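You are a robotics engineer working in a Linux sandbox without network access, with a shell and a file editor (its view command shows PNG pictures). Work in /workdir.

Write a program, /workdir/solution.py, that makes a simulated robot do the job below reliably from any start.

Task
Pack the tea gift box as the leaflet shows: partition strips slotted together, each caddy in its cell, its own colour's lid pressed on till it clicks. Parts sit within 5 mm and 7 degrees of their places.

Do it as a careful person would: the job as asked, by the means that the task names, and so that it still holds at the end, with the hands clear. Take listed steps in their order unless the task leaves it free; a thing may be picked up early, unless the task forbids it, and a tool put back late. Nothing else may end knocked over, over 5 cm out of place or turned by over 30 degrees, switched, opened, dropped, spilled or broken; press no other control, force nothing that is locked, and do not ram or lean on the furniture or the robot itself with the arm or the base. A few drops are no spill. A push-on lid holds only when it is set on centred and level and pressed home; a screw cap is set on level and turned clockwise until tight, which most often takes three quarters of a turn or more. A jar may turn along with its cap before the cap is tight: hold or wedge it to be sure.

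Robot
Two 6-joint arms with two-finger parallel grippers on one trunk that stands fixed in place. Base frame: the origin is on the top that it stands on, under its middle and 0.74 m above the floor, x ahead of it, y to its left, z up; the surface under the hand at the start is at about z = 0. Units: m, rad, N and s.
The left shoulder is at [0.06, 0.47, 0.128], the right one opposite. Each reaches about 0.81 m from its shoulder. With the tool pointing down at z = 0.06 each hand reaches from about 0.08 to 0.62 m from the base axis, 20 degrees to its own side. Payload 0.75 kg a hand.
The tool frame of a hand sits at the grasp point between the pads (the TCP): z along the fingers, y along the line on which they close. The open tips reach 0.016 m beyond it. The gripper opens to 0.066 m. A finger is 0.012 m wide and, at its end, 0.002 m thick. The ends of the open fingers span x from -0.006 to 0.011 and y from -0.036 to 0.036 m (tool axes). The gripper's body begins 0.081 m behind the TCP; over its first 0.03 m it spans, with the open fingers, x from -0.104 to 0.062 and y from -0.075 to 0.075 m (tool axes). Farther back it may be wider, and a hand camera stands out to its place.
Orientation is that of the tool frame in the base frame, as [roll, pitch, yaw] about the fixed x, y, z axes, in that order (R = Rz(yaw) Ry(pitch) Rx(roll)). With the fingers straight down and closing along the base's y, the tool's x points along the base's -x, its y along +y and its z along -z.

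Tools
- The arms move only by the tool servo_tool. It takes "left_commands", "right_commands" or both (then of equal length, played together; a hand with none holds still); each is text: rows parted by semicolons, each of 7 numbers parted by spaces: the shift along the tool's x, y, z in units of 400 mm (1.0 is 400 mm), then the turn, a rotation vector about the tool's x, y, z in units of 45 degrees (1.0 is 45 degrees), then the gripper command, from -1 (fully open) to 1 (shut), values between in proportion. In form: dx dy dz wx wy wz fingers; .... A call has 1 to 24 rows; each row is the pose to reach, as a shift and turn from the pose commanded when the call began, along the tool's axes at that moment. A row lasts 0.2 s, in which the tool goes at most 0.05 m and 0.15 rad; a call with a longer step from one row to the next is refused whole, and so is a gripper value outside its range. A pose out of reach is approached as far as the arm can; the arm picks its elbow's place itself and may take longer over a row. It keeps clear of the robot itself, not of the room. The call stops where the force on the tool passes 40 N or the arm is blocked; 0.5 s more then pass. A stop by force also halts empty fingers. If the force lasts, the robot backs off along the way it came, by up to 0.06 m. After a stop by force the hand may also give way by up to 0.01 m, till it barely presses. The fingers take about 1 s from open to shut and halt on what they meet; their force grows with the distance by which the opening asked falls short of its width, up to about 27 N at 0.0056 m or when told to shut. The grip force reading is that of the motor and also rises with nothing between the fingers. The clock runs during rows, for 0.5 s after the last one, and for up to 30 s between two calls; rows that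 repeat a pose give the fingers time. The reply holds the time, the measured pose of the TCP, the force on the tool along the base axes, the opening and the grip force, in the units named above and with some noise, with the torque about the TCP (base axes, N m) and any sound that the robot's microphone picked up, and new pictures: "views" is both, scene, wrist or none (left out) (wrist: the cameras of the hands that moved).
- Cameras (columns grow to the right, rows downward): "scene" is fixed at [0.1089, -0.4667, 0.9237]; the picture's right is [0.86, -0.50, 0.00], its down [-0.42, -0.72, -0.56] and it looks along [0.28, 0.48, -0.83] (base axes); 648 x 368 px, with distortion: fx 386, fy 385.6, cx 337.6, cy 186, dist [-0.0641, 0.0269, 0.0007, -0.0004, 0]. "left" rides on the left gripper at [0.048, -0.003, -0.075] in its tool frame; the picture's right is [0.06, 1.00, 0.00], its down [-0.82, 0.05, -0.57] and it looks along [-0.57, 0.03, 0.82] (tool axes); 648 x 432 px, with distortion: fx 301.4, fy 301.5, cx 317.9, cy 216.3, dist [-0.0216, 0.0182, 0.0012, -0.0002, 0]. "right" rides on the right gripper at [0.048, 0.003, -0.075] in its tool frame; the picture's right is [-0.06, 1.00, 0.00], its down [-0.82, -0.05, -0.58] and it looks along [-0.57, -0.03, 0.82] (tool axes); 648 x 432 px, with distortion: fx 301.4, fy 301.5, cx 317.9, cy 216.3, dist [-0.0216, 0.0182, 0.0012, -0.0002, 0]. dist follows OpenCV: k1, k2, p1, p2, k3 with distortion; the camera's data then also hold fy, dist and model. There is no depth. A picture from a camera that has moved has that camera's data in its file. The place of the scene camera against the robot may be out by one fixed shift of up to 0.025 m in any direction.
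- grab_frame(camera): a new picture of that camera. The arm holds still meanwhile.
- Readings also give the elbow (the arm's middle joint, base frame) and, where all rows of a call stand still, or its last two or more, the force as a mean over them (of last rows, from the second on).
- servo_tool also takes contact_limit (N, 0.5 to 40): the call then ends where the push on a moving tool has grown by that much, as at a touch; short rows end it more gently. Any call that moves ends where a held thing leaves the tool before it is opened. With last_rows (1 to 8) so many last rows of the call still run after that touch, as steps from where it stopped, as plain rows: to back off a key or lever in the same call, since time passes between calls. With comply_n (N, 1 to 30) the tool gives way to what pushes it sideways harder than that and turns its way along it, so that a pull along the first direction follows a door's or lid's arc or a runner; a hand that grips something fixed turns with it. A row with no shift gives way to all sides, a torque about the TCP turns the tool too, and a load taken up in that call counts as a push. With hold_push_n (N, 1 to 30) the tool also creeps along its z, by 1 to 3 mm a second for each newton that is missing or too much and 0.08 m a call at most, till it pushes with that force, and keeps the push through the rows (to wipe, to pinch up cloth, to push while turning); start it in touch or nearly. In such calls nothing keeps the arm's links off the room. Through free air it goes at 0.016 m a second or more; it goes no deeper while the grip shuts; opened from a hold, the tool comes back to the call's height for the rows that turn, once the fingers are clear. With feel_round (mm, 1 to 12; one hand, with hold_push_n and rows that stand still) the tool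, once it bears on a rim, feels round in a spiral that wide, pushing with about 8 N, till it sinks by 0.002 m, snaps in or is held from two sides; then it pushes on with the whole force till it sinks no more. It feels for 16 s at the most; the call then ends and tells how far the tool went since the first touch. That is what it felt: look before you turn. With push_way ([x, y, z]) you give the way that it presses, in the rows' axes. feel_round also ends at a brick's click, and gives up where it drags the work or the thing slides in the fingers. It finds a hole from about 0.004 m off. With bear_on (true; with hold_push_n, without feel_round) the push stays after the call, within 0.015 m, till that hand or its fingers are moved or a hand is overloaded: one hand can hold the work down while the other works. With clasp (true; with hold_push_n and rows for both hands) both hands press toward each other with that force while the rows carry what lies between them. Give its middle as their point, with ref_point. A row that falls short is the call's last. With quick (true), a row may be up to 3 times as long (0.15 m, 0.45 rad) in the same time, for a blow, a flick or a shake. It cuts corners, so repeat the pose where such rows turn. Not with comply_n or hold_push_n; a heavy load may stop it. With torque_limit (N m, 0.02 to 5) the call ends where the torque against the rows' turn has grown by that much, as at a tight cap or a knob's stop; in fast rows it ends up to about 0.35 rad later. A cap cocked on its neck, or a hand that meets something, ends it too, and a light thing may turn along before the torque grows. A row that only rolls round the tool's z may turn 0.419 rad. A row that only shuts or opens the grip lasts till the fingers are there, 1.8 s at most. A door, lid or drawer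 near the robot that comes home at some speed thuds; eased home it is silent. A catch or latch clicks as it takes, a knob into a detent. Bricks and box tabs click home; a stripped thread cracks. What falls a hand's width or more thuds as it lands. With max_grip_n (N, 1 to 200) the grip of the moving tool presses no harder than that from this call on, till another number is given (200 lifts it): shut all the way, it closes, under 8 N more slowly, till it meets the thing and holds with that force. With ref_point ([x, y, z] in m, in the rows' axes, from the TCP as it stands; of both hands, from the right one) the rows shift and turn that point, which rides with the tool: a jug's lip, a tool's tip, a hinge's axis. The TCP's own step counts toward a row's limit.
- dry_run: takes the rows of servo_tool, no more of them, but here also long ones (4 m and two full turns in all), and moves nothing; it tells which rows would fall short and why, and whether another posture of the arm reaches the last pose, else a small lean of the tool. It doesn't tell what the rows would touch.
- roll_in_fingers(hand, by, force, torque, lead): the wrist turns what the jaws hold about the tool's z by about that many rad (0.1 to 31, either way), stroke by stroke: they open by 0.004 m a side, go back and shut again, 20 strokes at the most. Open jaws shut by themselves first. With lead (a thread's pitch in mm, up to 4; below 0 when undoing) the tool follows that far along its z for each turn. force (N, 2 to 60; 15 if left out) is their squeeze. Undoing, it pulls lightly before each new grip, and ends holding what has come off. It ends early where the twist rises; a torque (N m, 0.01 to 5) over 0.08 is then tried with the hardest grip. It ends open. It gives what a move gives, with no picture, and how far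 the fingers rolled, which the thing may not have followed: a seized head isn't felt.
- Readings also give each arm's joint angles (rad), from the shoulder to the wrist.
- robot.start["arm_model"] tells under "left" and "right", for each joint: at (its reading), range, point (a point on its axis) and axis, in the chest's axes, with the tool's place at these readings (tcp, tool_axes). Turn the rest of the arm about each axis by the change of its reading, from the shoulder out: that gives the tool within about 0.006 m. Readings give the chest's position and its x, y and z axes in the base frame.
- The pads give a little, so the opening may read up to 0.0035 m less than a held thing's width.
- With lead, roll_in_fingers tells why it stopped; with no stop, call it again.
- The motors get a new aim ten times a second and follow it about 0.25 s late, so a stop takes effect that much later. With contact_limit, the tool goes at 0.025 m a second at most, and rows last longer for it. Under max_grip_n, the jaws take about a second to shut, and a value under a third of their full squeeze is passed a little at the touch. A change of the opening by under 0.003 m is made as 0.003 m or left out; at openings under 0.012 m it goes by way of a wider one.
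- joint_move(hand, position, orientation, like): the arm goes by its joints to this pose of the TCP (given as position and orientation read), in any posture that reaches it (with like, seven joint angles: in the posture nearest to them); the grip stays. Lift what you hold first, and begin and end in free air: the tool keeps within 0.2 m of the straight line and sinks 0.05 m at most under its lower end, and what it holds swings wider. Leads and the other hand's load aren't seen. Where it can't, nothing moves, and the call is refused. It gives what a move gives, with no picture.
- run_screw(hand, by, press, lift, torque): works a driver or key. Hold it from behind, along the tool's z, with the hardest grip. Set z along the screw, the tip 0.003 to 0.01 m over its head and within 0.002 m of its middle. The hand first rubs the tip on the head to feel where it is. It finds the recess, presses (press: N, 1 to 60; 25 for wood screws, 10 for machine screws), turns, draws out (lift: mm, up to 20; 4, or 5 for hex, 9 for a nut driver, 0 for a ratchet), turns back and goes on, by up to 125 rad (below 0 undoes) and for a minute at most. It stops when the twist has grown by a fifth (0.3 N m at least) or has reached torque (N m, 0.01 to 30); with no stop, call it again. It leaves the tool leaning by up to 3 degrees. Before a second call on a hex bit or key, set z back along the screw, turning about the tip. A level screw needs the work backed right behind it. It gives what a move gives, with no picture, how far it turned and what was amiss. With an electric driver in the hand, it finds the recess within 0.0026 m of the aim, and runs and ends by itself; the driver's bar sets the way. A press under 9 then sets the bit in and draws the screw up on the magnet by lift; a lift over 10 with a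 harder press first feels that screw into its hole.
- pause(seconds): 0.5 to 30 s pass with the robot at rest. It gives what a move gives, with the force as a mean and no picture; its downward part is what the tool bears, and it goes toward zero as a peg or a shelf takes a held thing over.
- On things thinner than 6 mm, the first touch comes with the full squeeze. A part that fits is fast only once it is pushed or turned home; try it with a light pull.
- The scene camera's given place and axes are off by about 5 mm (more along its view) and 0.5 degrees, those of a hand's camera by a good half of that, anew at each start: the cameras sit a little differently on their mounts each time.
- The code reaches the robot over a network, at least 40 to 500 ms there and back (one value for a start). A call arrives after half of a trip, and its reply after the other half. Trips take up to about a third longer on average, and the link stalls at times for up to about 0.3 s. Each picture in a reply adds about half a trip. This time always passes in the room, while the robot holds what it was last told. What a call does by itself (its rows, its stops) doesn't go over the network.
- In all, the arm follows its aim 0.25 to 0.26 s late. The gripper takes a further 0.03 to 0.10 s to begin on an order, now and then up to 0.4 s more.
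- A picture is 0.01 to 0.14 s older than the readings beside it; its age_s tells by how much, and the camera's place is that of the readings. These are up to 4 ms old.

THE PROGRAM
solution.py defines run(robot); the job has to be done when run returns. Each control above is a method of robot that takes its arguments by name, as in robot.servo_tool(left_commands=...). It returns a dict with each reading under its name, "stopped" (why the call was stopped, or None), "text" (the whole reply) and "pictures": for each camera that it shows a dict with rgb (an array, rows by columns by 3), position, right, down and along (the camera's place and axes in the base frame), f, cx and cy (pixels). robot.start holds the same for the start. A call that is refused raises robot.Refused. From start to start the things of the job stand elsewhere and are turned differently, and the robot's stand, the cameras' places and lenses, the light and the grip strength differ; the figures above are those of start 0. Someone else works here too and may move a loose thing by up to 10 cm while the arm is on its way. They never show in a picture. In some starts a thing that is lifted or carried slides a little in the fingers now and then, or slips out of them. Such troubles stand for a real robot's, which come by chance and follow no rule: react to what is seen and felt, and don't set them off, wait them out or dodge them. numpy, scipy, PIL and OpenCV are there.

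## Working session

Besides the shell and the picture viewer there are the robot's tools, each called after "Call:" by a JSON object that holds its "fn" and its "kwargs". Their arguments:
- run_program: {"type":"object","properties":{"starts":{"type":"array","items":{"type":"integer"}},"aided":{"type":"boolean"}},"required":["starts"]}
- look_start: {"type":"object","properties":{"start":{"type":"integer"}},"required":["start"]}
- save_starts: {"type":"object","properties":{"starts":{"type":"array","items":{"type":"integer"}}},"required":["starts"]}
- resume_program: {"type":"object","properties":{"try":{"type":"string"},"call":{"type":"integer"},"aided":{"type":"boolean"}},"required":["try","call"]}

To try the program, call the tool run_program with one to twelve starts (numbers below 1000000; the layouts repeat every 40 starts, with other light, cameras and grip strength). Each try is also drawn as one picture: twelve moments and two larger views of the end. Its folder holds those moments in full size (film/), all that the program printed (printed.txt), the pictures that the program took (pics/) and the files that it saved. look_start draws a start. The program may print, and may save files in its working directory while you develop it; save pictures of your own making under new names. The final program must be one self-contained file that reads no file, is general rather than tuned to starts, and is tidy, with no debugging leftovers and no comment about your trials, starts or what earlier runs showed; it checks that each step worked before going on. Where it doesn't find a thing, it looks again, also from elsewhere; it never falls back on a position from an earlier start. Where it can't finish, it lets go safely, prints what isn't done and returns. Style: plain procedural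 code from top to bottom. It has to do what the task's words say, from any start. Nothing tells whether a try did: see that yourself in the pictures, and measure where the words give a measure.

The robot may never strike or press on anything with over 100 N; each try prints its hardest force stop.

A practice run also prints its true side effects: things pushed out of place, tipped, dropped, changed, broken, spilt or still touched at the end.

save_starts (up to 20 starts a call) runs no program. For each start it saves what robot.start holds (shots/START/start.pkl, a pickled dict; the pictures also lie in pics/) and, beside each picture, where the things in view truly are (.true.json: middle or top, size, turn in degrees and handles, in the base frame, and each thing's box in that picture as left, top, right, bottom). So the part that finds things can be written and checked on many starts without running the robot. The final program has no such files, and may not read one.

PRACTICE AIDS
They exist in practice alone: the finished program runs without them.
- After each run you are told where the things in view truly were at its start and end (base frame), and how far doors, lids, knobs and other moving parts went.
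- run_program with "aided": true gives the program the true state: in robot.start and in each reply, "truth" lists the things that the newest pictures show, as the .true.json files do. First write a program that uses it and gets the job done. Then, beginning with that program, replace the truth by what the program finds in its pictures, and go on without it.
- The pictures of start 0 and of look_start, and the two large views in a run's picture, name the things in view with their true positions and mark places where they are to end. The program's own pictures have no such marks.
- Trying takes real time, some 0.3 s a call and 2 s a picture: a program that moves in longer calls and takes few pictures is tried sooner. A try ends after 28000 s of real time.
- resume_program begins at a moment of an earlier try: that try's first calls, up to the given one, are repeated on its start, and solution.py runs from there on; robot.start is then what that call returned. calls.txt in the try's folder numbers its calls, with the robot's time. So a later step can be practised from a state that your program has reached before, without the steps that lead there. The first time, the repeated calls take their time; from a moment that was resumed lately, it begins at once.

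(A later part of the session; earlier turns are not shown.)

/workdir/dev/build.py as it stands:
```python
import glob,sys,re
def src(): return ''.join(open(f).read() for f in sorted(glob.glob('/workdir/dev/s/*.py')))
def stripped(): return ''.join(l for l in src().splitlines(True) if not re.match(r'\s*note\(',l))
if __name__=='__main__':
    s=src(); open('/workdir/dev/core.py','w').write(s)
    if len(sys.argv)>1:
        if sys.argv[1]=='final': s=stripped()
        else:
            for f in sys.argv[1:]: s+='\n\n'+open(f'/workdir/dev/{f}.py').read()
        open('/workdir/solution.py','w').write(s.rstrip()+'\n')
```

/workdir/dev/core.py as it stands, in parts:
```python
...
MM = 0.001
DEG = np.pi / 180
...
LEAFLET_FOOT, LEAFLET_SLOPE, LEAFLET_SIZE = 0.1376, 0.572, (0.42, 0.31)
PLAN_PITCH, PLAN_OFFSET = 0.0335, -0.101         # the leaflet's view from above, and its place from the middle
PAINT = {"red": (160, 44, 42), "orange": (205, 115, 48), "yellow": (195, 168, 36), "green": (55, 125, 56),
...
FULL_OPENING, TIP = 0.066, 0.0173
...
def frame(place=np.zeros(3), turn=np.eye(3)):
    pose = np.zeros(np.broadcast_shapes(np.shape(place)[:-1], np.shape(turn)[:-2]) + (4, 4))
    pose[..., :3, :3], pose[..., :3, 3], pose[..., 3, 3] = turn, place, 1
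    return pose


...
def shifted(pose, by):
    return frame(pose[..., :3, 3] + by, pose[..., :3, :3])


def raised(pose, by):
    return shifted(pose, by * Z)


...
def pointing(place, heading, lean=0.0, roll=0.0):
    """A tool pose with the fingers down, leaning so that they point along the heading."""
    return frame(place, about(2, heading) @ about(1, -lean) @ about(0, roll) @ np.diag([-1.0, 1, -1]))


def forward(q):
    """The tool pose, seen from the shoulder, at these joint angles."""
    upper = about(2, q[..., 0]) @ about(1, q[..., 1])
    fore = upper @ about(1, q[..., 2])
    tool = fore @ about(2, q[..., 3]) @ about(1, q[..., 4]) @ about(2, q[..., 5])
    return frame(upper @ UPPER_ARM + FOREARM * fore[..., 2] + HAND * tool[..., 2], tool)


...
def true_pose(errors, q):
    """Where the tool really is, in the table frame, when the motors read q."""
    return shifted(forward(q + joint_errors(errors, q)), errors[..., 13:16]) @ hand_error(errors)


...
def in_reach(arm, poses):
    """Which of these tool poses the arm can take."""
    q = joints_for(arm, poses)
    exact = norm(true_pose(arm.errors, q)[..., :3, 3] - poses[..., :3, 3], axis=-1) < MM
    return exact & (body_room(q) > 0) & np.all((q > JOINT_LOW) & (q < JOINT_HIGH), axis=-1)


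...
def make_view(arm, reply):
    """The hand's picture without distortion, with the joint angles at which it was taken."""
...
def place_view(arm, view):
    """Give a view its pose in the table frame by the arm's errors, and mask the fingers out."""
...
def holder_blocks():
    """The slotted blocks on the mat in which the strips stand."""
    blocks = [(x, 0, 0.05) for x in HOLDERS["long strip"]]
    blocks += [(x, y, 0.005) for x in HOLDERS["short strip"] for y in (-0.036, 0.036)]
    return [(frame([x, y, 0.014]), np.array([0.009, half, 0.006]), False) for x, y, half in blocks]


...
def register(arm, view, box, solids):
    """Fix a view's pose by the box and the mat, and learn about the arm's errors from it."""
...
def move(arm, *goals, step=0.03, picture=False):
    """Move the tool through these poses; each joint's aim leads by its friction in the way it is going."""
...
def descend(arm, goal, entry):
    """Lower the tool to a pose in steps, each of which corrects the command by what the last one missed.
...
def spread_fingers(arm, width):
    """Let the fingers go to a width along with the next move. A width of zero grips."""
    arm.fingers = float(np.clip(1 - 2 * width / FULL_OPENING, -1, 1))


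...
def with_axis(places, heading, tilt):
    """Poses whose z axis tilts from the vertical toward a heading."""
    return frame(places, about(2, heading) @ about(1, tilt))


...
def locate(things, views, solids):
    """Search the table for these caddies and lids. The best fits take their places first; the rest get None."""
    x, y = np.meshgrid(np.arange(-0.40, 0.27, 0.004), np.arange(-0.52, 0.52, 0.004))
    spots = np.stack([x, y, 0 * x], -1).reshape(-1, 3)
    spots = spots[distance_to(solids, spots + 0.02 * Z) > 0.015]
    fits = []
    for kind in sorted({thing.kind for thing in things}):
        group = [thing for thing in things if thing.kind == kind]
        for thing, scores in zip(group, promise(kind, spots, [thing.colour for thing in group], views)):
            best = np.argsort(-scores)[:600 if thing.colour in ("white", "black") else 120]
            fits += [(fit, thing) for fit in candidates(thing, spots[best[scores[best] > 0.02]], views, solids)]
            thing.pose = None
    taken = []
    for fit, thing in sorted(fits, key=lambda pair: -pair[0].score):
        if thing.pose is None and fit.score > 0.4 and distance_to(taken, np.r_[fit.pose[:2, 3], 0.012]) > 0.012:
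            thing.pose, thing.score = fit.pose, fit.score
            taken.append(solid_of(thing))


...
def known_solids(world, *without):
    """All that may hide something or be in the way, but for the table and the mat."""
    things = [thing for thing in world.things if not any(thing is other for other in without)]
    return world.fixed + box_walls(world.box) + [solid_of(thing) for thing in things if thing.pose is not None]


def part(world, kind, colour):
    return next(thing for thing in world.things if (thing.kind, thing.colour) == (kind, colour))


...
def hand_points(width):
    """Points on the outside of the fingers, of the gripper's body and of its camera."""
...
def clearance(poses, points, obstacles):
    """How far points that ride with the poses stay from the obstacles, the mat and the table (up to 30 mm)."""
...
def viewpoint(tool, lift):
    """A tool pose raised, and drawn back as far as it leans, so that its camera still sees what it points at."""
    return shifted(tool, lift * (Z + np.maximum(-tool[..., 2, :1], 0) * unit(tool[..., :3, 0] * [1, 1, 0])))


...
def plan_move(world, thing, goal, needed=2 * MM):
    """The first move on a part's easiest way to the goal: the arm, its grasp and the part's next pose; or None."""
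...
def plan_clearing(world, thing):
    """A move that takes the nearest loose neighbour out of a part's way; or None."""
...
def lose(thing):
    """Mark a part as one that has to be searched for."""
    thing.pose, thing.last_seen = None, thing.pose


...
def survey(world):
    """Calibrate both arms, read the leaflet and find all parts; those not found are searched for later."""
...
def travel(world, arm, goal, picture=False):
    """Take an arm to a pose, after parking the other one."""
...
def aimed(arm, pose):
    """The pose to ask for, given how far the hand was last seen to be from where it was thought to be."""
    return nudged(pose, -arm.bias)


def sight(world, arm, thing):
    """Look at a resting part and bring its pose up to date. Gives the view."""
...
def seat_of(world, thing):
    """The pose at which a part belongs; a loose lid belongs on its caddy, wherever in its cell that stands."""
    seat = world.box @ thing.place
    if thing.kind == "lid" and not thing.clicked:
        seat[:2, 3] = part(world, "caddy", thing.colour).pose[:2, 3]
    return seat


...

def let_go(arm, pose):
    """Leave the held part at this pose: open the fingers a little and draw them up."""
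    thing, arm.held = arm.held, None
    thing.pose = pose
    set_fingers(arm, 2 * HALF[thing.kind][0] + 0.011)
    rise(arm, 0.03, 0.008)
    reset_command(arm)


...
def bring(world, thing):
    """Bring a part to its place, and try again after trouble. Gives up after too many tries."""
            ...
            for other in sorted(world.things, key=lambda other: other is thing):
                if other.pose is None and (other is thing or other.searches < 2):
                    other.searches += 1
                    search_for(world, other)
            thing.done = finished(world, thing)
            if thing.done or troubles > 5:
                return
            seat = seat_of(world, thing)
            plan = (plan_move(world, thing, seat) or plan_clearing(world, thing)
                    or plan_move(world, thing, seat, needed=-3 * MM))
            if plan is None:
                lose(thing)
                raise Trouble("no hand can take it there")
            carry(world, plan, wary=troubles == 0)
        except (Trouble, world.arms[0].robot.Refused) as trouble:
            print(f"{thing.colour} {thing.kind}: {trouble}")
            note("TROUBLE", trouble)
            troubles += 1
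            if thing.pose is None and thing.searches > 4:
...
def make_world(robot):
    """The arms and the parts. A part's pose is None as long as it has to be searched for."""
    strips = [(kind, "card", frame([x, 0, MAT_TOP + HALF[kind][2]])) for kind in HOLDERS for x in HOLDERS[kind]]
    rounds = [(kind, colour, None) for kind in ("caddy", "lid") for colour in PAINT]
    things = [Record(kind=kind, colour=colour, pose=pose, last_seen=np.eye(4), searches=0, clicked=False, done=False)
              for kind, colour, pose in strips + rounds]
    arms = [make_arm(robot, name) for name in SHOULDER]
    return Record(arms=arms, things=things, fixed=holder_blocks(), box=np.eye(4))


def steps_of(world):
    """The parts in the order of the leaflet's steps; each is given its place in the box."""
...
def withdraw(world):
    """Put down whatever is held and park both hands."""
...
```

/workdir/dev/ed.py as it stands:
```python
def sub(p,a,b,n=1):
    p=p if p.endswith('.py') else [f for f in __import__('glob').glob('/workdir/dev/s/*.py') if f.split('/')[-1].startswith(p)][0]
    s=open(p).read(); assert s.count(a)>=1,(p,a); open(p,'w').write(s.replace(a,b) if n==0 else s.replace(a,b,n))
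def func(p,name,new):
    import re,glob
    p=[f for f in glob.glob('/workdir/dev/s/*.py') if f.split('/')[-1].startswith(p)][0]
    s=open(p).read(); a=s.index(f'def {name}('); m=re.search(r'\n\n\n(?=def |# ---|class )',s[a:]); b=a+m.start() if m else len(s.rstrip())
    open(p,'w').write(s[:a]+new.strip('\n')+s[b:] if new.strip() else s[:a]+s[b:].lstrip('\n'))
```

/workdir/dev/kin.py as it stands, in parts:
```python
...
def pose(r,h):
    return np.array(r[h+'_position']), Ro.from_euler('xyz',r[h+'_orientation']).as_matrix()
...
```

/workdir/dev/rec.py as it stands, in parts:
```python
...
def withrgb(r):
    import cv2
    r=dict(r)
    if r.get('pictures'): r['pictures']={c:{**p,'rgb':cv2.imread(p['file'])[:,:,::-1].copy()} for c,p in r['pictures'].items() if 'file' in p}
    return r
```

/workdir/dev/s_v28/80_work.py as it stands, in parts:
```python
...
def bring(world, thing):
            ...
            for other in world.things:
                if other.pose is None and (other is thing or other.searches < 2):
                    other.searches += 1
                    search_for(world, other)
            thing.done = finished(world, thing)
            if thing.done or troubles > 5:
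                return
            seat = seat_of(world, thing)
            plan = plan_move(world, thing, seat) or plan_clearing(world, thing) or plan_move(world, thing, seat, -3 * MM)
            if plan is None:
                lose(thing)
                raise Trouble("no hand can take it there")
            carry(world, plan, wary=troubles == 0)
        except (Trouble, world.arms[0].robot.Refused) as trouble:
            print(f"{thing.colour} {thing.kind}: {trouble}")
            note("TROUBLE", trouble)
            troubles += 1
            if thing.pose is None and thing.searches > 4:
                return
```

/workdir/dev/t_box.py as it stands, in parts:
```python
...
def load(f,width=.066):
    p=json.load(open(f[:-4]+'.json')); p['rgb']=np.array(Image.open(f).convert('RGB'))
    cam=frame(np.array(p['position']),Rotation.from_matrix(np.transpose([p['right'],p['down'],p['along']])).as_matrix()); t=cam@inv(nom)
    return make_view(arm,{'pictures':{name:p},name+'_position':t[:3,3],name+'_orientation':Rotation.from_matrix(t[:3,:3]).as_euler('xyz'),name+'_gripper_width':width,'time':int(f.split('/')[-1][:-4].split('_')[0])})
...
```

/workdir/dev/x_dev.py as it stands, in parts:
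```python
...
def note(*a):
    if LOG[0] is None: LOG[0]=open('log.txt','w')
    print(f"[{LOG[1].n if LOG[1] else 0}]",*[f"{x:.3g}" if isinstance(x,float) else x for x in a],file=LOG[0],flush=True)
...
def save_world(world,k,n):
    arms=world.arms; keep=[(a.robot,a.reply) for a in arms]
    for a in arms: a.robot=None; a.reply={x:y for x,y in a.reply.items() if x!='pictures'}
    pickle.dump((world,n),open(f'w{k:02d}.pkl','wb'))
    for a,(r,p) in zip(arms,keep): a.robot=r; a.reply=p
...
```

```bash
cd /workdir/dev; cp -r s s_v32; cat ed.py; cat cfg.json; echo; cat t_loc.py | head -50; cat lg.py | head -30
```

```text
def sub(p,a,b,n=1):
    p=p if p.endswith('.py') else [f for f in __import__('glob').glob('/workdir/dev/s/*.py') if f.split('/')[-1].startswith(p)][0]
    s=open(p).read(); assert s.count(a)>=1,(p,a); open(p,'w').write(s.replace(a,b) if n==0 else s.replace(a,b,n))
def func(p,name,new):
    import re,glob
    p=[f for f in glob.glob('/workdir/dev/s/*.py') if f.split('/')[-1].startswith(p)][0]
    s=open(p).read(); a=s.index(f'def {name}('); m=re.search(r'\n\n\n(?=def |# ---|class )',s[a:]); b=a+m.start() if m else len(s.rstrip())
    open(p,'w').write(s[:a]+new.strip('\n')+s[b:] if new.strip() else s[:a]+s[b:].lstrip('\n'))
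{}

from off import *
import time
for d in sorted(sum((glob.glob(f'/workdir/runs/{a}') for a in sys.argv[1:]),[])):
    run=d.split('/')[-1]
    w,n=pickle.load(open(d+'/w00.pkl','rb')); L=rec.load(d)
    V=[view_at(L,k,w)[1] for k in range(1,n+1) if L[k][2].get('pictures')]
    T={}
    for k in range(n+1):
        for t in L[k][2].get('truth') or []: T[(t['name'],tuple(np.round(t['centre'],2)))]=t
    T=list(T.values())
    off=np.array([t for t in T if 'long' in t['name']][0]['centre'])-[0.097,0,0.031]
    th=w.things[4:]
    for t in th: t.pose=None
    t0=time.time(); locate(th,V,solids(w)); out=[f'{time.time()-t0:.0f}s']
    for t in th:
        if t.pose is None: out.append(f'{t.kind[0]}{t.colour[:3]} NONE'); continue
        c=[x for x in T if x['name']==('tea caddy' if t.kind=='caddy' else f'{t.colour} caddy lid')]
        if not c: out.append(f'{t.kind[0]}{t.colour[:3]} ?{t.score:.2f}'); continue
        tt=min(c,key=lambda x:norm(np.array(x['centre'])-off-t.pose[:3,3])); e=norm(np.array(tt['centre'])-off-t.pose[:3,3])/MM
        tilt=np.degrees(np.arccos(t.pose[2,2]))
        if e>3.5 or abs(tilt-tt.get('tilt',0))>7 or t.score<.55 or tilt>45: out.append(f"{t.kind[0]}{t.colour[:3]} s{t.score:.2f} e{e:.0f} t{tilt:.0f}/{tt.get('tilt',0)}"+(f" h{np.degrees(np.arctan2(t.pose[1,2],t.pose[0,2])):.0f}" if tilt>45 else ''))
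    print(run,' | '.join(out),flush=True)
import sys,re,glob
d=glob.glob(f'/workdir/runs/{sys.argv[1]}')[0]
for l in open(d+'/log.txt'):
    m=re.match(r'\[(\d+)\] (\w+)',l)
    if m and int(sys.argv[2])<=int(m.group(1))<=int(sys.argv[3]) and m.group(2) not in ('GRIP','box')+tuple(sys.argv[4:]): print(re.sub(' +',' ',l.rstrip())[:170])
```

```bash
cd /workdir/dev; python - <<'E'
from ed import *
sub('10','PLAN_PITCH, PLAN_OFFSET','TABLE_BACK = 0.318                               # where the table meets the wall of the room\nPLAN_PITCH, PLAN_OFFSET')
sub('60','np.arange(-0.40, 0.27, 0.004)','np.arange(-0.40, TABLE_BACK, 0.004)')
sub('90','''    return Record(arms=arms, things=things, fixed=holder_blocks(), box=np.eye(4))''',
'''    wall = frame((TABLE_BACK + 0.1) * X), np.array([0.1, 1.0, 1.0]), False
    return Record(arms=arms, things=things, fixed=holder_blocks() + [wall], box=np.eye(4))''')
sub('80','''def let_go(arm, pose):''','''def lies_by_wall(thing):
    return thing.kind == "caddy" and abs(thing.pose[2, 2]) < 0.5 and thing.pose[0, 3] > TABLE_BACK - 0.08


def roll_from_wall(world, caddy):
    """No finger fits behind a caddy that lies along the wall: lay the fingertips on it and roll it forward."""
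    def touch():
        x, y, z = caddy.pose[:3, 3]
        tips = np.array([min(x + 0.022, TABLE_BACK - 0.009), y, z + 0.016])
        return pointing(tips, 0.0, 52 * DEG) @ frame([-0.009, 0, -TIP])

    arm = min(world.arms, key=lambda arm: norm(arm.errors[13:16] - caddy.pose[:3, 3]))
    spread_fingers(arm, FULL_OPENING)
    travel(world, arm, viewpoint(touch(), 0.06), picture=True)
    sight(world, arm, caddy)
    spread_fingers(arm, 0.016)
    move(arm, aimed(arm, raised(touch(), 0.022)), step=0.015)
    descend(arm, aimed(arm, touch()), 0.008)
    start = true_pose(arm.errors, arm.aim)
    move(arm, shifted(start, -0.03 * X), shifted(start, np.array([-0.07, 0, 0.06])), step=0.01)
    lose(caddy)


def let_go(arm, pose):''')
sub('80','''            plan = (plan_move(world, thing, seat) or plan_clearing(world, thing)
                    or plan_move(world, thing, seat, needed=-3 * MM))
''','''            plan = plan_move(world, thing, seat)
            if plan is None and lies_by_wall(thing):
                roll_from_wall(world, thing)
                continue
            plan = plan or plan_clearing(world, thing) or plan_move(world, thing, seat, needed=-3 * MM)
''')
E
cat > x_wall.py <<'E'
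def run_(robot):
    cfg=json.load(open('/workdir/dev/cfg.json'))
    robot=rec.Rec(robot); LOG[1]=robot
    if cfg.get('resume'):
        world,robot.n=pickle.load(open(cfg['resume'],'rb'))
        for a in world.arms: a.robot=robot
    else:
        world=make_world(robot)
        world.layout='red orange yellow green white blue purple black'.split()
        for t in steps_of(world)[:12]: t.pose=t.place.copy(); t.done=t.clicked=True
        world.arms.sort(key=lambda a:a.name)
        survey(world)
        save_world(world,12,robot.n)
        note('where',[(t.kind,t.colour,t.pose[:3,3]/MM,t.pose[:3,2]) for t in world.things if t.pose is not None and not t.done])
    if cfg.get('stop'): return
    thing=part(world,'caddy','white')
    bring(world,thing)
    note('DONE',thing.done)
    withdraw(world)
E
echo '{"stop":1}' > cfg.json; python build.py x_dev x_wall; sed -n 396,403p ../runs/033_start3032/calls.txt
```

```text
396 700.9 s servo_tool
397 702.3 s servo_tool
398 703.8 s servo_tool
399 707.0 s servo_tool
400 707.9 s joint_move
401 709.9 s servo_tool
402 713.9 s servo_tool
403 716.5 s servo_tool
```

Call:
{"fn": "resume_program", "kwargs": {"try": "033_start3032", "call": 402}}

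```text
start 3032: the program ran to its end; ended at 799 s after 32 calls; force stops 0; side effects: none; picture: runs/034_start3032/film.png
truly, at the start (base frame, m): long partition strip middle [0.497, -0.05, 0.031], turned -90.0 degrees; short partition strip middle [0.234, -0.05, 0.031], turned -90.0 degrees; short partition strip middle [0.272, -0.05, 0.031], turned -90.0 degrees; short partition strip middle [0.31, -0.05, 0.031], turned -90.0 degrees; tea caddy middle [0.458, 0.295, 0.043], turned 103.0 degrees; tea caddy middle [0.277, 0.085, 0.043], turned 160.0 degrees; tea caddy middle [0.375, 0.321, 0.043], turned 122.0 degrees; tea caddy middle [0.478, 0.126, 0.043], turned -14.0 degrees; tea caddy middle [0.486, 0.208, 0.043], turned -56.0 degrees; tea caddy middle [0.372, 0.12, 0.043], turned -78.0 degrees; tea caddy middle [0.228, 0.208, 0.043], turned 56.0 degrees; tea caddy middle [0.173, 0.298, 0.023], turned 92.0 degrees; red caddy lid middle [0.372, -0.22, 0.016], turned -90.0 degrees; orange caddy lid middle [0.248, -0.295, 0.016], turned 49.0 degrees; yellow caddy lid middle [0.224, -0.386, 0.016], turned 14.0 degrees; green caddy lid middle [0.507, -0.348, 0.016], turned -126.0 degrees
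truly, at the end (base frame, m): long partition strip middle [0.402, -0.049, 0.035], turned -90.0 degrees; short partition strip middle [0.402, -0.103, 0.035], turned 180.0 degrees; short partition strip middle [0.402, 0.004, 0.035], turned 0.0 degrees; short partition strip middle [0.401, -0.05, 0.035], turned -180.0 degrees; tea caddy middle [0.428, 0.03, 0.047], turned 73.0 degrees; tea caddy middle [0.428, -0.023, 0.047], turned 145.0 degrees; tea caddy middle [0.43, -0.077, 0.047], turned 62.0 degrees; tea caddy middle [0.43, -0.13, 0.047], turned -104.0 degrees; tea caddy middle [0.696, 0.27, 0.023], turned 1.0 degrees; tea caddy middle [0.372, 0.12, 0.043], turned -78.0 degrees; tea caddy middle [0.228, 0.208, 0.043], turned 57.0 degrees; tea caddy middle [0.173, 0.298, 0.023], turned 92.0 degrees; red caddy lid middle [0.428, 0.03, 0.078], turned -91.0 degrees; orange caddy lid middle [0.429, -0.023, 0.079], turned 50.0 degrees; yellow caddy lid middle [0.43, -0.077, 0.078], turned 74.0 degrees; green caddy lid middle [0.43, -0.13, 0.078], turned -126.0 degrees
```

```bash
cd /workdir; cat runs/034_start3032/log.txt | cut -c1-1200; ls runs/034_start3032; cat dev/off.py
```

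```text
[18] mount left 1 20
[18] calibrated left 13
[32] mount right 1 18
[32] calibrated right 13
[32] leaflet 0.634 redorayelgrewhiblupurbla -0.00075
[32] CRASH AttributeError("'types.SimpleNamespace' object has no attribute 'score'")
Traceback (most recent call last):
  File "solution.py", line 1807, in run
    try: run_(robot)
         ~~~~^^^^^^^
  File "solution.py", line 1845, in run_
    survey(world)
    ~~~~~~^^^^^^^
  File "solution.py", line 1415, in survey
    note("found", [(t.kind[0] + t.colour, round(float(t.score), 2) if t.pose is not None else None) for t in world.things[4:]])
                                                      ^^^^^^^
AttributeError: 'types.SimpleNamespace' object has no attribute 'score'
calls.txt
film
film.png
log.txt
pics
printed.txt
rec.pkl
solution.py
import pickle,rec,sys,types,glob,numpy as np,cv2
import core; from core import *
core.note=lambda *a:None
OS=520
np.set_printoptions(linewidth=200,suppress=True,precision=2)
def world_at(run,step):
    d=glob.glob(f'/workdir/runs/{run}*')[0]
    return pickle.load(open(f'{d}/w{step:02d}.pkl','rb'))
def view_at(L,k,world,reg=True):
    r=rec.withrgb(L[k][2]); arm=[a for a in world.arms if a.name in r['pictures']][0]
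    arm.reply=r; v=make_view(arm,r); place_view(arm,v)
    if reg: v.registered=register(arm,v,world.box,solids(world))
    return arm,v
def rectify(v,z,xr,yr,s=6000,pose=np.eye(4)):
    x,y=np.meshgrid(np.arange(xr[1],xr[0],-1/s),np.arange(yr[1],yr[0],-1/s),indexing='ij')
    P=np.stack([x,y,0*x+z],-1)@pose[:3,:3].T+pose[:3,3]
    return np.uint8(np.clip(sample(v.image,project(v,P)[0]),0,255))[:,:,::-1].copy(),lambda a,b:(int((yr[1]-b)*s),int((xr[1]-a)*s))
def overlay(v,thing,pose,S=(),z=3,half=90,im=None):
    eye=v.camera[:3,3]; o=edges_in(pose,outline_of(thing,(eye-pose[:3,3])@pose[:3,:3])); o=o[~hidden(S,eye,o[:,:3])]
    pts,n,miss,st=find_edges(v,o,2); px=project(v,pts)[0]
    im=cv2.resize(np.uint8(np.clip(v.image,0,255))[:,:,::-1],None,fx=z,fy=z,interpolation=cv2.INTER_CUBIC)
    for p,m,s in zip(px,miss,st): cv2.circle(im,tuple(np.int32((p+.5)*z)),2,(0,255,0) if s>7 and abs(m)<1.2 else (0,0,255),-1)
    c=np.int32(project(v,pose[:3,3])[0]*z); im=cv2.copyMakeBorder(im,*[400]*4,0); c=np.clip(c,0,[648*z,432*z])+400
    return cv2.resize(im[c[1]-half*z:c[1]+half*z,c[0]-half*z:c[0]+half*z],(OS,OS),interpolation=cv2.INTER_AREA)
def grid(ims,n=4):
    ims=ims+[0*ims[0]]*(-len(ims)%n); cv2.imwrite('/workdir/tmp/a.png',np.vstack([np.hstack(ims[i:i+n]) for i in range(0,len(ims),n)]))
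```

```bash
cd /workdir/dev; sed -i 's/t.done=t.clicked=True/t.done=t.clicked=True; t.score=1.0/' x_wall.py; echo '{}' > cfg.json; python build.py x_dev x_wall
```

```text
(no output)
```

Call:
{"fn": "resume_program", "kwargs": {"try": "033_start3032", "call": 402}}

```text
start 3032: the program ran to its end; ended at 979 s after 109 calls; force stops 0; side effects: none; picture: runs/035_start3032/film.png
truly, at the start (base frame, m): long partition strip middle [0.497, -0.05, 0.031], turned -90.0 degrees; short partition strip middle [0.234, -0.05, 0.031], turned -90.0 degrees; short partition strip middle [0.272, -0.05, 0.031], turned -90.0 degrees; short partition strip middle [0.31, -0.05, 0.031], turned -90.0 degrees; tea caddy middle [0.458, 0.295, 0.043], turned 103.0 degrees; tea caddy middle [0.277, 0.085, 0.043], turned 160.0 degrees; tea caddy middle [0.375, 0.321, 0.043], turned 122.0 degrees; tea caddy middle [0.478, 0.126, 0.043], turned -14.0 degrees; tea caddy middle [0.486, 0.208, 0.043], turned -56.0 degrees; tea caddy middle [0.372, 0.12, 0.043], turned -78.0 degrees; tea caddy middle [0.228, 0.208, 0.043], turned 56.0 degrees; tea caddy middle [0.173, 0.298, 0.023], turned 92.0 degrees; red caddy lid middle [0.372, -0.22, 0.016], turned -90.0 degrees; orange caddy lid middle [0.248, -0.295, 0.016], turned 49.0 degrees; yellow caddy lid middle [0.224, -0.386, 0.016], turned 14.0 degrees; green caddy lid middle [0.507, -0.348, 0.016], turned -126.0 degrees
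truly, at the end (base frame, m): long partition strip middle [0.402, -0.049, 0.035], turned -90.0 degrees; short partition strip middle [0.402, -0.103, 0.035], turned 180.0 degrees; short partition strip middle [0.402, 0.004, 0.035], turned 0.0 degrees; short partition strip middle [0.401, -0.05, 0.035], turned -180.0 degrees; tea caddy middle [0.428, 0.03, 0.047], turned 73.0 degrees; tea caddy middle [0.428, -0.023, 0.047], turned 145.0 degrees; tea caddy middle [0.43, -0.077, 0.047], turned 62.0 degrees; tea caddy middle [0.43, -0.13, 0.047], turned -104.0 degrees; tea caddy middle [0.377, 0.03, 0.047], turned -127.0 degrees; tea caddy middle [0.372, 0.12, 0.043], turned -78.0 degrees; tea caddy middle [0.228, 0.208, 0.043], turned 57.0 degrees; tea caddy middle [0.173, 0.298, 0.023], turned 92.0 degrees; red caddy lid middle [0.428, 0.03, 0.078], turned -91.0 degrees; orange caddy lid middle [0.429, -0.023, 0.079], turned 50.0 degrees; yellow caddy lid middle [0.43, -0.077, 0.078], turned 74.0 degrees; green caddy lid middle [0.43, -0.13, 0.078], turned -126.0 degrees
```

```bash
cd /workdir; cat runs/035_start3032/log.txt | grep -v "GRIP\|\] box\|\] look" | sed 's/  */ /g' | cut -c1-330; ls runs/035_start3032/pics/*.png | awk -F/ '{print $NF}' | tr '\n' ' '
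```

```text
[18] mount left 1 21
[18] calibrated left 13
[32] mount right 1 17
[32] calibrated right 13
[32] leaflet 0.624 redorayelgrewhiblupurbla -0.00075
[32] found [('cred', 1.0), ('corange', 1.0), ('cyellow', 1.0), ('cgreen', 1.0), ('cwhite', 0.7), ('cblue', 0.77), ('cpurple', 0.81), ('cblack', 0.8), ('lred', 1.0), ('lorange', 1.0), ('lyellow', 1.0), ('lgreen', 1.0), ('lwhite', 0.8), ('lblue', 0.77), ('lpurple', 0.81), ('lblack', 0.86)]
[32] where [('caddy', 'white', array([298.1, 319.1, 22.6]), array([-0., 1., 0.])), ('caddy', 'blue', array([-28.1, 170.2, 42.7]), array([-0., 0., 1.])), ('caddy', 'purple', array([-171.8, 258.9, 42.8]), array([-0., -0., 1.])), ('caddy', 'black', array([-225.9, 348.9, 22.7]), array([-1., -0., 0.])), ('lid', 'white', array([-145.5
[33] sight [0. 0. 0.] 51 0.902 0.697 [-2.7 -1.5 -0.2 0. 0. 0.7]
[36] hover 1 [-0.5 -0.1 -0.5 -0.2 0.1 0.2] [-0. -0.2 -1.1 0.1 0.1 -0.1]
[39] down [-1.2 -0.3 -1.2 -0. 0.2 -0.1] 5 [-1.9 -0.8 -2.3]
[44] search [('caddy', 'white', (0.45257431902281503, array([261.4, 319.5, 23.1]), array([-0., 1., -0.])))]
[48] search [('caddy', 'white', (0.5487619195116523, array([261.4, 319.6, 23.2]), array([-0., 1., 0.])))]
[48] plan caddy white left (258,341,36 h91 l0 r-15) (65,265,44 h45 l-0 r0)
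[49] sight [0. 0. 0.] 69 0.783 0.643 [ 1.6 -2.2 -0.1 0. 0. -0.6]
[50] sight [ 0. -0. -0.] 69 0.797 0.655 [-0.6 -0.3 0.1 0. 0. 0.1]
[52] hover 1 [-0.4 -0.1 0.6 0. -0. -0.2] [-0.8 -1. -0.2 0. -0. -0.3]
[56] down [-1.1 -0.5 -0.9 0. 0.2 -0. ] 4.1 [-1.1 0.1 -1.1]
[57] width 0.0444 32.3
[60] grip 33 0.909 0.909 [ 0.2 0.3 0.3 -0. -0.1 0.3] [ 0.1 0.2 0.4 -0. 0. 0.3]
[62] hover 1 [-0.2 0.2 -0.1 0.1 -0.1 -0.2] [-1.1 -0.1 -0.1 0. 0.1 0. ]
[63] down [ 0.3 -0.7 -0.8 -0.1 0. -0.2] 5.7 [-0.8 -0.6 -0.6]
[65] plan caddy white left (63,263,36 h45 l-40 r0) (52,204,62 h-120 l50 r0)
[66] sight [0.3 0.6 0.4] 96 0.958 0.829 [-2.1 3.3 -0.1 0.2 -0.2 0.1]
[67] sight [0.3 0.5 0.2] 96 0.958 0.829 [-0. 0.1 0.1 0. -0. 0. ]
[69] hover 1 [-0.1 -0.2 0.5 -0. 0.1 -0.2] [-1. -1. 0. -0.2 0.3 -0. ]
[73] down [ 0.5 0.2 0.6 0.1 -0.1 0.3] 4.2 [-0.9 -0.4 -1.1]
[74] width 0.0444 33
[78] grip 64 0.891 0.828 [ 0.6 -0. 0.2 -0. 0.4 0. ] [ 0.7 -0. 0.4 -0. 1.1 0. ]
[81] hover 2 [-0. -0.4 1. -0.2 -0. -0.2] [ 0.4 -1.4 3.7 -0.5 -0. -0. ]
[82] down [-0.7 0.4 -0.8 0.2 0.2 -0.1] 2.1 [-0.1 -1.1 3.2]
[84] plan caddy white left (52,198,75 h-45 l-0 r0) (-22,81,80 h-0 l-0 r0)
[85] sight [ 0.2 0.3 -0.2] 120 1 0.889 [ 0.9 0.7 0.2 -0.2 -0.1 0. ]
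[86] sight [ 0.3 0.4 -0.2] 120 1 0.889 [-0. -0. -0.1 0. -0.1 -0. ]
[88] hover 1 [-0. 0.6 1.7 0. -0.1 0.2] [-1.3 0.5 0.5 0. -0.1 0.1]
[92] down [ 0.5 1. 0.5 0. -0. -0. ] 3.9 [ 0.7 1.9 -1. ]
[93] width 0.0448 32.6
[96] grip 118 0.992 0.992 [-0.1 0.1 0. -0. 0. 0. ] [-0.1 0.1 0. -0. 0. 0. ]
[98] hover 1 [-0.2 0. 2. -0.3 0.3 0. ] [ 0.8 1.1 4.4 -0.3 -0.1 0.2]
[104] down [-1.3 0.2 -0.1 0.2 0.3 -0.1] 1.4 [-1.4 -0.7 1.5]
[107] sight [-0.3 0.2 -0.6] 120 1 0.889 [ 1.9 -0.1 0.3 -0.1 -0. 0. ]
[107] DONE True
451_left.png 456_left.png 457_left.png 458_left.png 459_left.png 460_left.png 461_left.png 462_left.png 463_left.png 464_left.png 465_left.png 466_left.png 468_left.png 469_left.png 471_right.png 472_right.png 473_right.png 474_right.png 475_right.png 476_right.png 477_right.png 478_right.png 479_right.png 480_right.png 481_right.png 483_right.png 484_right.png 486_left.png 494_left.png 495_left.png 496_left.png 498_left.png 499_left.png 500_left.png 501_left.png 502_left.png 503_left.png 504_left.png 515_left.png 521_left.png 522_left.png 534_left.png 541_left.png 542_left.png 552_left.png 563_left.png 
```

```bash
cd /workdir/dev; python - <<'E'
from ed import *
func('80','lies_by_wall','''
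def rolling_touch(caddy):
    """The tool pose at which the fingertips lie just behind the top of a lying caddy, clear of the wall."""
    x, y, z = caddy.pose[:3, 3]
    tips = np.array([min(x + 0.022, TABLE_BACK - 0.009), y, z + 0.016])
    return pointing(tips, 0.0, 52 * DEG) @ frame([-0.009, 0, -TIP])


def hand_to_roll(world, thing):
    """The arm that can get at a caddy that lies by the wall; None for any other part, or if there is no room."""
    if thing.kind != "caddy" or abs(thing.pose[2, 2]) > 0.5 or thing.pose[0, 3] < TABLE_BACK - 0.08:
        return None
    stroke = np.array([rolling_touch(thing), viewpoint(rolling_touch(thing), 0.06)])
    room = clearance(stroke, hand_points(FULL_OPENING), known_solids(world, thing)).min()
    return next((arm for arm in world.arms if room > 3 * MM and in_reach(arm, stroke).all()), None)
''')
func('80','roll_from_wall','''
def roll_from_wall(world, arm, caddy):
    """No finger fits behind a caddy that lies along the wall: lay the fingertips on it and roll it forward."""
    spread_fingers(arm, FULL_OPENING)
    travel(world, arm, viewpoint(rolling_touch(caddy), 0.06), picture=True)
    sight(world, arm, caddy)
    spread_fingers(arm, 0.016)
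    move(arm, aimed(arm, raised(rolling_touch(caddy), 0.022)), step=0.015)
    descend(arm, aimed(arm, rolling_touch(caddy)), 0.008)
    start = true_pose(arm.errors, arm.aim)
    move(arm, shifted(start, -0.03 * X), shifted(start, np.array([-0.07, 0, 0.06])), step=0.01)
    lose(caddy)
''')
sub('80','''            if plan is None and lies_by_wall(thing):
                roll_from_wall(world, thing)
                continue
''','''            if plan is None and (arm := hand_to_roll(world, thing)):
                roll_from_wall(world, arm, thing)
                continue
''')
E
python build.py
cat > t_wall.py <<'E'
from off import *
import time
w,n=pickle.load(open('/workdir/runs/035_start3032/w12.pkl','rb'))
t=part(w,'caddy','white'); seat=seat_of(w,t)
for a in w.arms: a.snags=[]
from multiprocessing import Pool
def f(c):
    gapw,y,h=c
    half=0.023*abs(np.sin(h*DEG))+0.035*abs(np.cos(h*DEG))
    t.pose=with_axis(np.array([TABLE_BACK-half-gapw*MM,y,0.023]),h*DEG,90*DEG)
    p=plan_move(w,t,seat)
    if p: return 'P'
    return 'r' if hand_to_roll(w,t) else '.'
ys=[-0.45,-0.32,0.26,0.28,0.30,0.34,0.42,0.5]; hs=[90,60,30,0,180,-90]; gs=[0,10,20,35,60]
C=[(g,y,h) for g in gs for y in ys for h in hs]
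R=dict(zip(C,Pool(8).map(f,C,1)))
print('gap ',*[f'{y:6.2f}' for y in ys])
for g in gs: print(f'{g:3d} ',*[''.join(R[g,y,h] for h in hs) for y in ys])
E
nproc; time OMP_NUM_THREADS=1 python t_wall.py
```

```text
2
Still running in the background as job /tmp/bash_jobs.1000/68428ede95a0 (pid 10796).
```

```bash
cd /workdir/dev; cat > t_band.py <<'E'
from off import *
from multiprocessing import Pool
import copy
def f(d):
    w,n=pickle.load(open(d+'/w00.pkl','rb')); L=rec.load(d)
    if not hasattr(w,'box'): w.box=np.eye(4)
    th=w.things[4:]
    for t in th: t.pose=None
    V=[]
    for k in range(1,n+1):
        if L[k][2].get('pictures'):
            r=rec.withrgb(L[k][2]); arm=[a for a in w.arms if a.name in r['pictures']][0]
            arm.reply=r; v=make_view(arm,r); place_view(arm,v); register(arm,v,w.box,known_solids(w)); V.append(v)
    res=[]
    for back in (0.27,0.318):
        core.TABLE_BACK=back
        for t in th: t.pose=None
        S=known_solids(w)+([(frame((back+0.1)*X),np.array([0.1,1,1]),False)] if back>0.3 else [])
        locate(th,V,S); res.append([t.pose for t in th])
    out=[]
    for t,a,b in zip(th,*res):
        if (a is None)!=(b is None) or (a is not None and norm(a[:3,3]-b[:3,3])>0.002): out.append((t.kind,t.colour,None if a is None else a[:3,3],None if b is None else b[:3,3]))
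    # a part that is absent: would the band give a false one?
    for kind in ('caddy','lid'):
        for col in ('white','black'):
            t=part(w,kind,col); keep=t.pose
            if keep is None: continue
            S=known_solids(w)+[(frame(0.418*X),np.array([0.1,1,1]),False)]
            locate([t],V,S)
            if t.pose is not None and t.pose[0,3]>0.265: out.append(('false',kind,col,round(float(t.score),2),t.pose[:3,3]))
            t.pose=keep
    return d.split('/')[-1],sum(p is None for p in res[1]),out
D=sorted(sum((glob.glob(f'/workdir/runs/{a}') for a in sys.argv[1:]),[]))
for r in Pool(4).imap(f,D): print(*r,flush=True)
E
time OMP_NUM_THREADS=1 timeout 570 python t_band.py '031*' '028*' '027*'
```

```text
027_start17 0 []
027_start27 0 []
027_start28 0 []
027_start29 0 []
027_start30 0 []
027_start31 0 []
027_start32 0 []
027_start33 0 []
027_start35 0 []
027_start36 0 []
027_start37 0 []
027_start38 0 []
028_start1006 0 []
028_start1008 0 []
028_start1009 0 []
028_start1011 0 []
028_start1014 0 []
028_start1019 0 []
028_start1023 0 []
028_start1024 0 []
real	9m30.040s
user	0m0.512s
sys	0m0.117s
```

```bash
cat /tmp/bash_jobs.1000/68428ede95a0/stdout /tmp/bash_jobs.1000/68428ede95a0/stderr
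```

```text
2
gap   -0.45  -0.32   0.26   0.28   0.30   0.34   0.42   0.50
  0  .PPPP. .PPPP. ...PP. ..PPP. .rPPP. .PPPP. .PPPP. .PPPP.
 10  PPPPPP PPPPPP P.PP.P P.PPPP PrPPPP PPPPPP PPPPPP PPPPPP
 20  PPPPPP PPPPPP P.PPPP P.PPPP PrPPPP PPPPPP PPPPPP PPPPPP
 35  PPPPPP PPPPPP P.PPPP P.PPPP PPPPPP PPPPPP PPPPPP PPPPPP
 60  PPPPPP PPPPPP PPPPPP PPPPPP PPPPPP PPPPPP PPPPPP PPPPPP

real	13m29.036s
user	23m31.023s
sys	0m21.762s
```

```bash
cd /workdir/dev; python - <<'E'
from ed import *
sub('80','if room > 3 * MM and in_reach','if room > MM and in_reach')
E
python build.py; cat > t_wall2.py <<'E'
from off import *
w,n=pickle.load(open('/workdir/runs/035_start3032/w12.pkl','rb'))
t=part(w,'caddy','white')
for g in (0,5,20):
    o=[]
    for y in [-0.5,-0.45,-0.32,-0.28,0.26,0.28,0.29,0.30,0.32,0.34,0.42,0.5]:
        t.pose=with_axis(np.array([TABLE_BACK-0.023-g*MM,y,0.023]),90*DEG,90*DEG); a=hand_to_roll(w,t); o.append(f"{y}:{a.name[0] if a else '.'}")
    print(g,*o)
E
python t_wall2.py; echo '{}' > cfg.json; python build.py x_dev x_wall
```

```text
0 -0.5:r -0.45:r -0.32:r -0.28:. 0.26:. 0.28:. 0.29:l 0.3:l 0.32:l 0.34:l 0.42:l 0.5:.
5 -0.5:r -0.45:r -0.32:r -0.28:. 0.26:. 0.28:. 0.29:l 0.3:l 0.32:l 0.34:l 0.42:l 0.5:.
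20 -0.5:r -0.45:r -0.32:r -0.28:. 0.26:. 0.28:. 0.29:l 0.3:l 0.32:l 0.34:l 0.42:l 0.5:.
```

Call:
{"fn": "resume_program", "kwargs": {"try": "033_start3032", "call": 402}}

```text
start 3032: the program ran to its end; ended at 942 s after 97 calls; force stops 0; side effects: none; picture: runs/036_start3032/film.png
truly, at the start (base frame, m): long partition strip middle [0.497, -0.05, 0.031], turned -90.0 degrees; short partition strip middle [0.234, -0.05, 0.031], turned -90.0 degrees; short partition strip middle [0.272, -0.05, 0.031], turned -90.0 degrees; short partition strip middle [0.31, -0.05, 0.031], turned -90.0 degrees; tea caddy middle [0.458, 0.295, 0.043], turned 103.0 degrees; tea caddy middle [0.277, 0.085, 0.043], turned 160.0 degrees; tea caddy middle [0.375, 0.321, 0.043], turned 122.0 degrees; tea caddy middle [0.478, 0.126, 0.043], turned -14.0 degrees; tea caddy middle [0.486, 0.208, 0.043], turned -56.0 degrees; tea caddy middle [0.372, 0.12, 0.043], turned -78.0 degrees; tea caddy middle [0.228, 0.208, 0.043], turned 56.0 degrees; tea caddy middle [0.173, 0.298, 0.023], turned 92.0 degrees; red caddy lid middle [0.372, -0.22, 0.016], turned -90.0 degrees; orange caddy lid middle [0.248, -0.295, 0.016], turned 49.0 degrees; yellow caddy lid middle [0.224, -0.386, 0.016], turned 14.0 degrees; green caddy lid middle [0.507, -0.348, 0.016], turned -126.0 degrees
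truly, at the end (base frame, m): long partition strip middle [0.402, -0.049, 0.035], turned -90.0 degrees; short partition strip middle [0.402, -0.103, 0.035], turned 180.0 degrees; short partition strip middle [0.402, 0.004, 0.035], turned 0.0 degrees; short partition strip middle [0.401, -0.05, 0.035], turned -180.0 degrees; tea caddy middle [0.428, 0.03, 0.047], turned 73.0 degrees; tea caddy middle [0.428, -0.023, 0.047], turned 145.0 degrees; tea caddy middle [0.43, -0.077, 0.047], turned 62.0 degrees; tea caddy middle [0.43, -0.13, 0.047], turned -104.0 degrees; tea caddy middle [0.375, 0.029, 0.047], turned 147.0 degrees; tea caddy middle [0.372, 0.12, 0.043], turned -78.0 degrees; tea caddy middle [0.228, 0.208, 0.043], turned 57.0 degrees; tea caddy middle [0.173, 0.298, 0.023], turned 92.0 degrees; red caddy lid middle [0.428, 0.03, 0.078], turned -91.0 degrees; orange caddy lid middle [0.429, -0.023, 0.079], turned 50.0 degrees; yellow caddy lid middle [0.43, -0.077, 0.078], turned 74.0 degrees; green caddy lid middle [0.43, -0.13, 0.078], turned -126.0 degrees
```

```bash
cd /workdir/dev; grep -a "search\|plan\|down\|DONE\|TROUBLE" ../runs/036_start3032/log.txt | sed 's/  */ /g' | cut -c1-140 | head -8; python build.py final; python lint.py; cp ../solution.py final_037.py; md5sum ../solution.py; diff final_032.py ../solution.py; grep -n "note(\|open(\|pickle\|truth" ../solution.py
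```

```text
[38] down [-0.3 0.6 -0.8 -0. -0.1 0. ] 4.5 [-0.1 0.5 -0. ]
[43] search [('caddy', 'white', (0.5491601092425219, array([251.3, 319.2, 23. ]), array([ 0., 1., -0.])))]
[43] plan caddy white left (249,336,30 h85 l-19 r-16) (54,207,59 h-120 l70 r0)
[52] down [-0.3 1.2 1.7 -0. -0.1 0. ] 4.5 [-0.7 0.1 -0.3]
[60] down [ 0.2 0.2 -0.6 0.1 0.2 -0. ] 4.7 [-0.3 -0.7 0.4]
[62] plan caddy white left (52,198,75 h-45 l-0 r0) (-24,81,80 h0 l-0 r0)
[77] down [ 0.2 0.6 -0.5 0.1 0. -0.1] 5 [ 1.1 2.3 -0.7]
[92] down [-0. 1.2 -0.6 0.1 0.2 -0.1] 3.7 [-1.1 -0. -0. ]
unused top ['run']
attr unused set()
7adca18d653b44d743d1cb3946d873df  ../solution.py
32a33
> TABLE_BACK = 0.318                               # where the table meets the wall of the room
1054c1055
<     x, y = np.meshgrid(np.arange(-0.40, 0.27, 0.004), np.arange(-0.52, 0.52, 0.004))
---
>     x, y = np.meshgrid(np.arange(-0.40, TABLE_BACK, 0.004), np.arange(-0.52, 0.52, 0.004))
1603a1605,1633
> def rolling_touch(caddy):
>     """The tool pose at which the fingertips lie just behind the top of a lying caddy, clear of the wall."""
>     x, y, z = caddy.pose[:3, 3]
>     tips = np.array([min(x + 0.022, TABLE_BACK - 0.009), y, z + 0.016])
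>     return pointing(tips, 0.0, 52 * DEG) @ frame([-0.009, 0, -TIP])
> 
> 
> def hand_to_roll(world, thing):
>     """The arm that can get at a caddy that lies by the wall; None for any other part, or if there is no room."""
>     if thing.kind != "caddy" or abs(thing.pose[2, 2]) > 0.5 or thing.pose[0, 3] < TABLE_BACK - 0.08:
>         return None
>     stroke = np.array([rolling_touch(thing), viewpoint(rolling_touch(thing), 0.06)])
>     room = clearance(stroke, hand_points(FULL_OPENING), known_solids(world, thing)).min()
>     return next((arm for arm in world.arms if room > MM and in_reach(arm, stroke).all()), None)
> 
> 
> def roll_from_wall(world, arm, caddy):
>     """No finger fits behind a caddy that lies along the wall: lay the fingertips on it and roll it forward."""
>     spread_fingers(arm, FULL_OPENING)
>     travel(world, arm, viewpoint(rolling_touch(caddy), 0.06), picture=True)
>     sight(world, arm, caddy)
>     spread_fingers(arm, 0.016)
>     move(arm, aimed(arm, raised(rolling_touch(caddy), 0.022)), step=0.015)
>     descend(arm, aimed(arm, rolling_touch(caddy)), 0.008)
>     start = true_pose(arm.errors, arm.aim)
>     move(arm, shifted(start, -0.03 * X), shifted(start, np.array([-0.07, 0, 0.06])), step=0.01)
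>     lose(caddy)
> 
> 
1669,1670c1699,1703
<             plan = (plan_move(world, thing, seat) or plan_clearing(world, thing)
<                     or plan_move(world, thing, seat, needed=-3 * MM))
---
>             plan = plan_move(world, thing, seat)
>             if plan is None and (arm := hand_to_roll(world, thing)):
>                 roll_from_wall(world, arm, thing)
>                 continue
>             plan = plan or plan_clearing(world, thing) or plan_move(world, thing, seat, needed=-3 * MM)
1691c1724,1725
<     return Record(arms=arms, things=things, fixed=holder_blocks(), box=np.eye(4))
---
>     wall = frame((TABLE_BACK + 0.1) * X), np.array([0.1, 1.0, 1.0]), False
>     return Record(arms=arms, things=things, fixed=holder_blocks() + [wall], box=np.eye(4))
```

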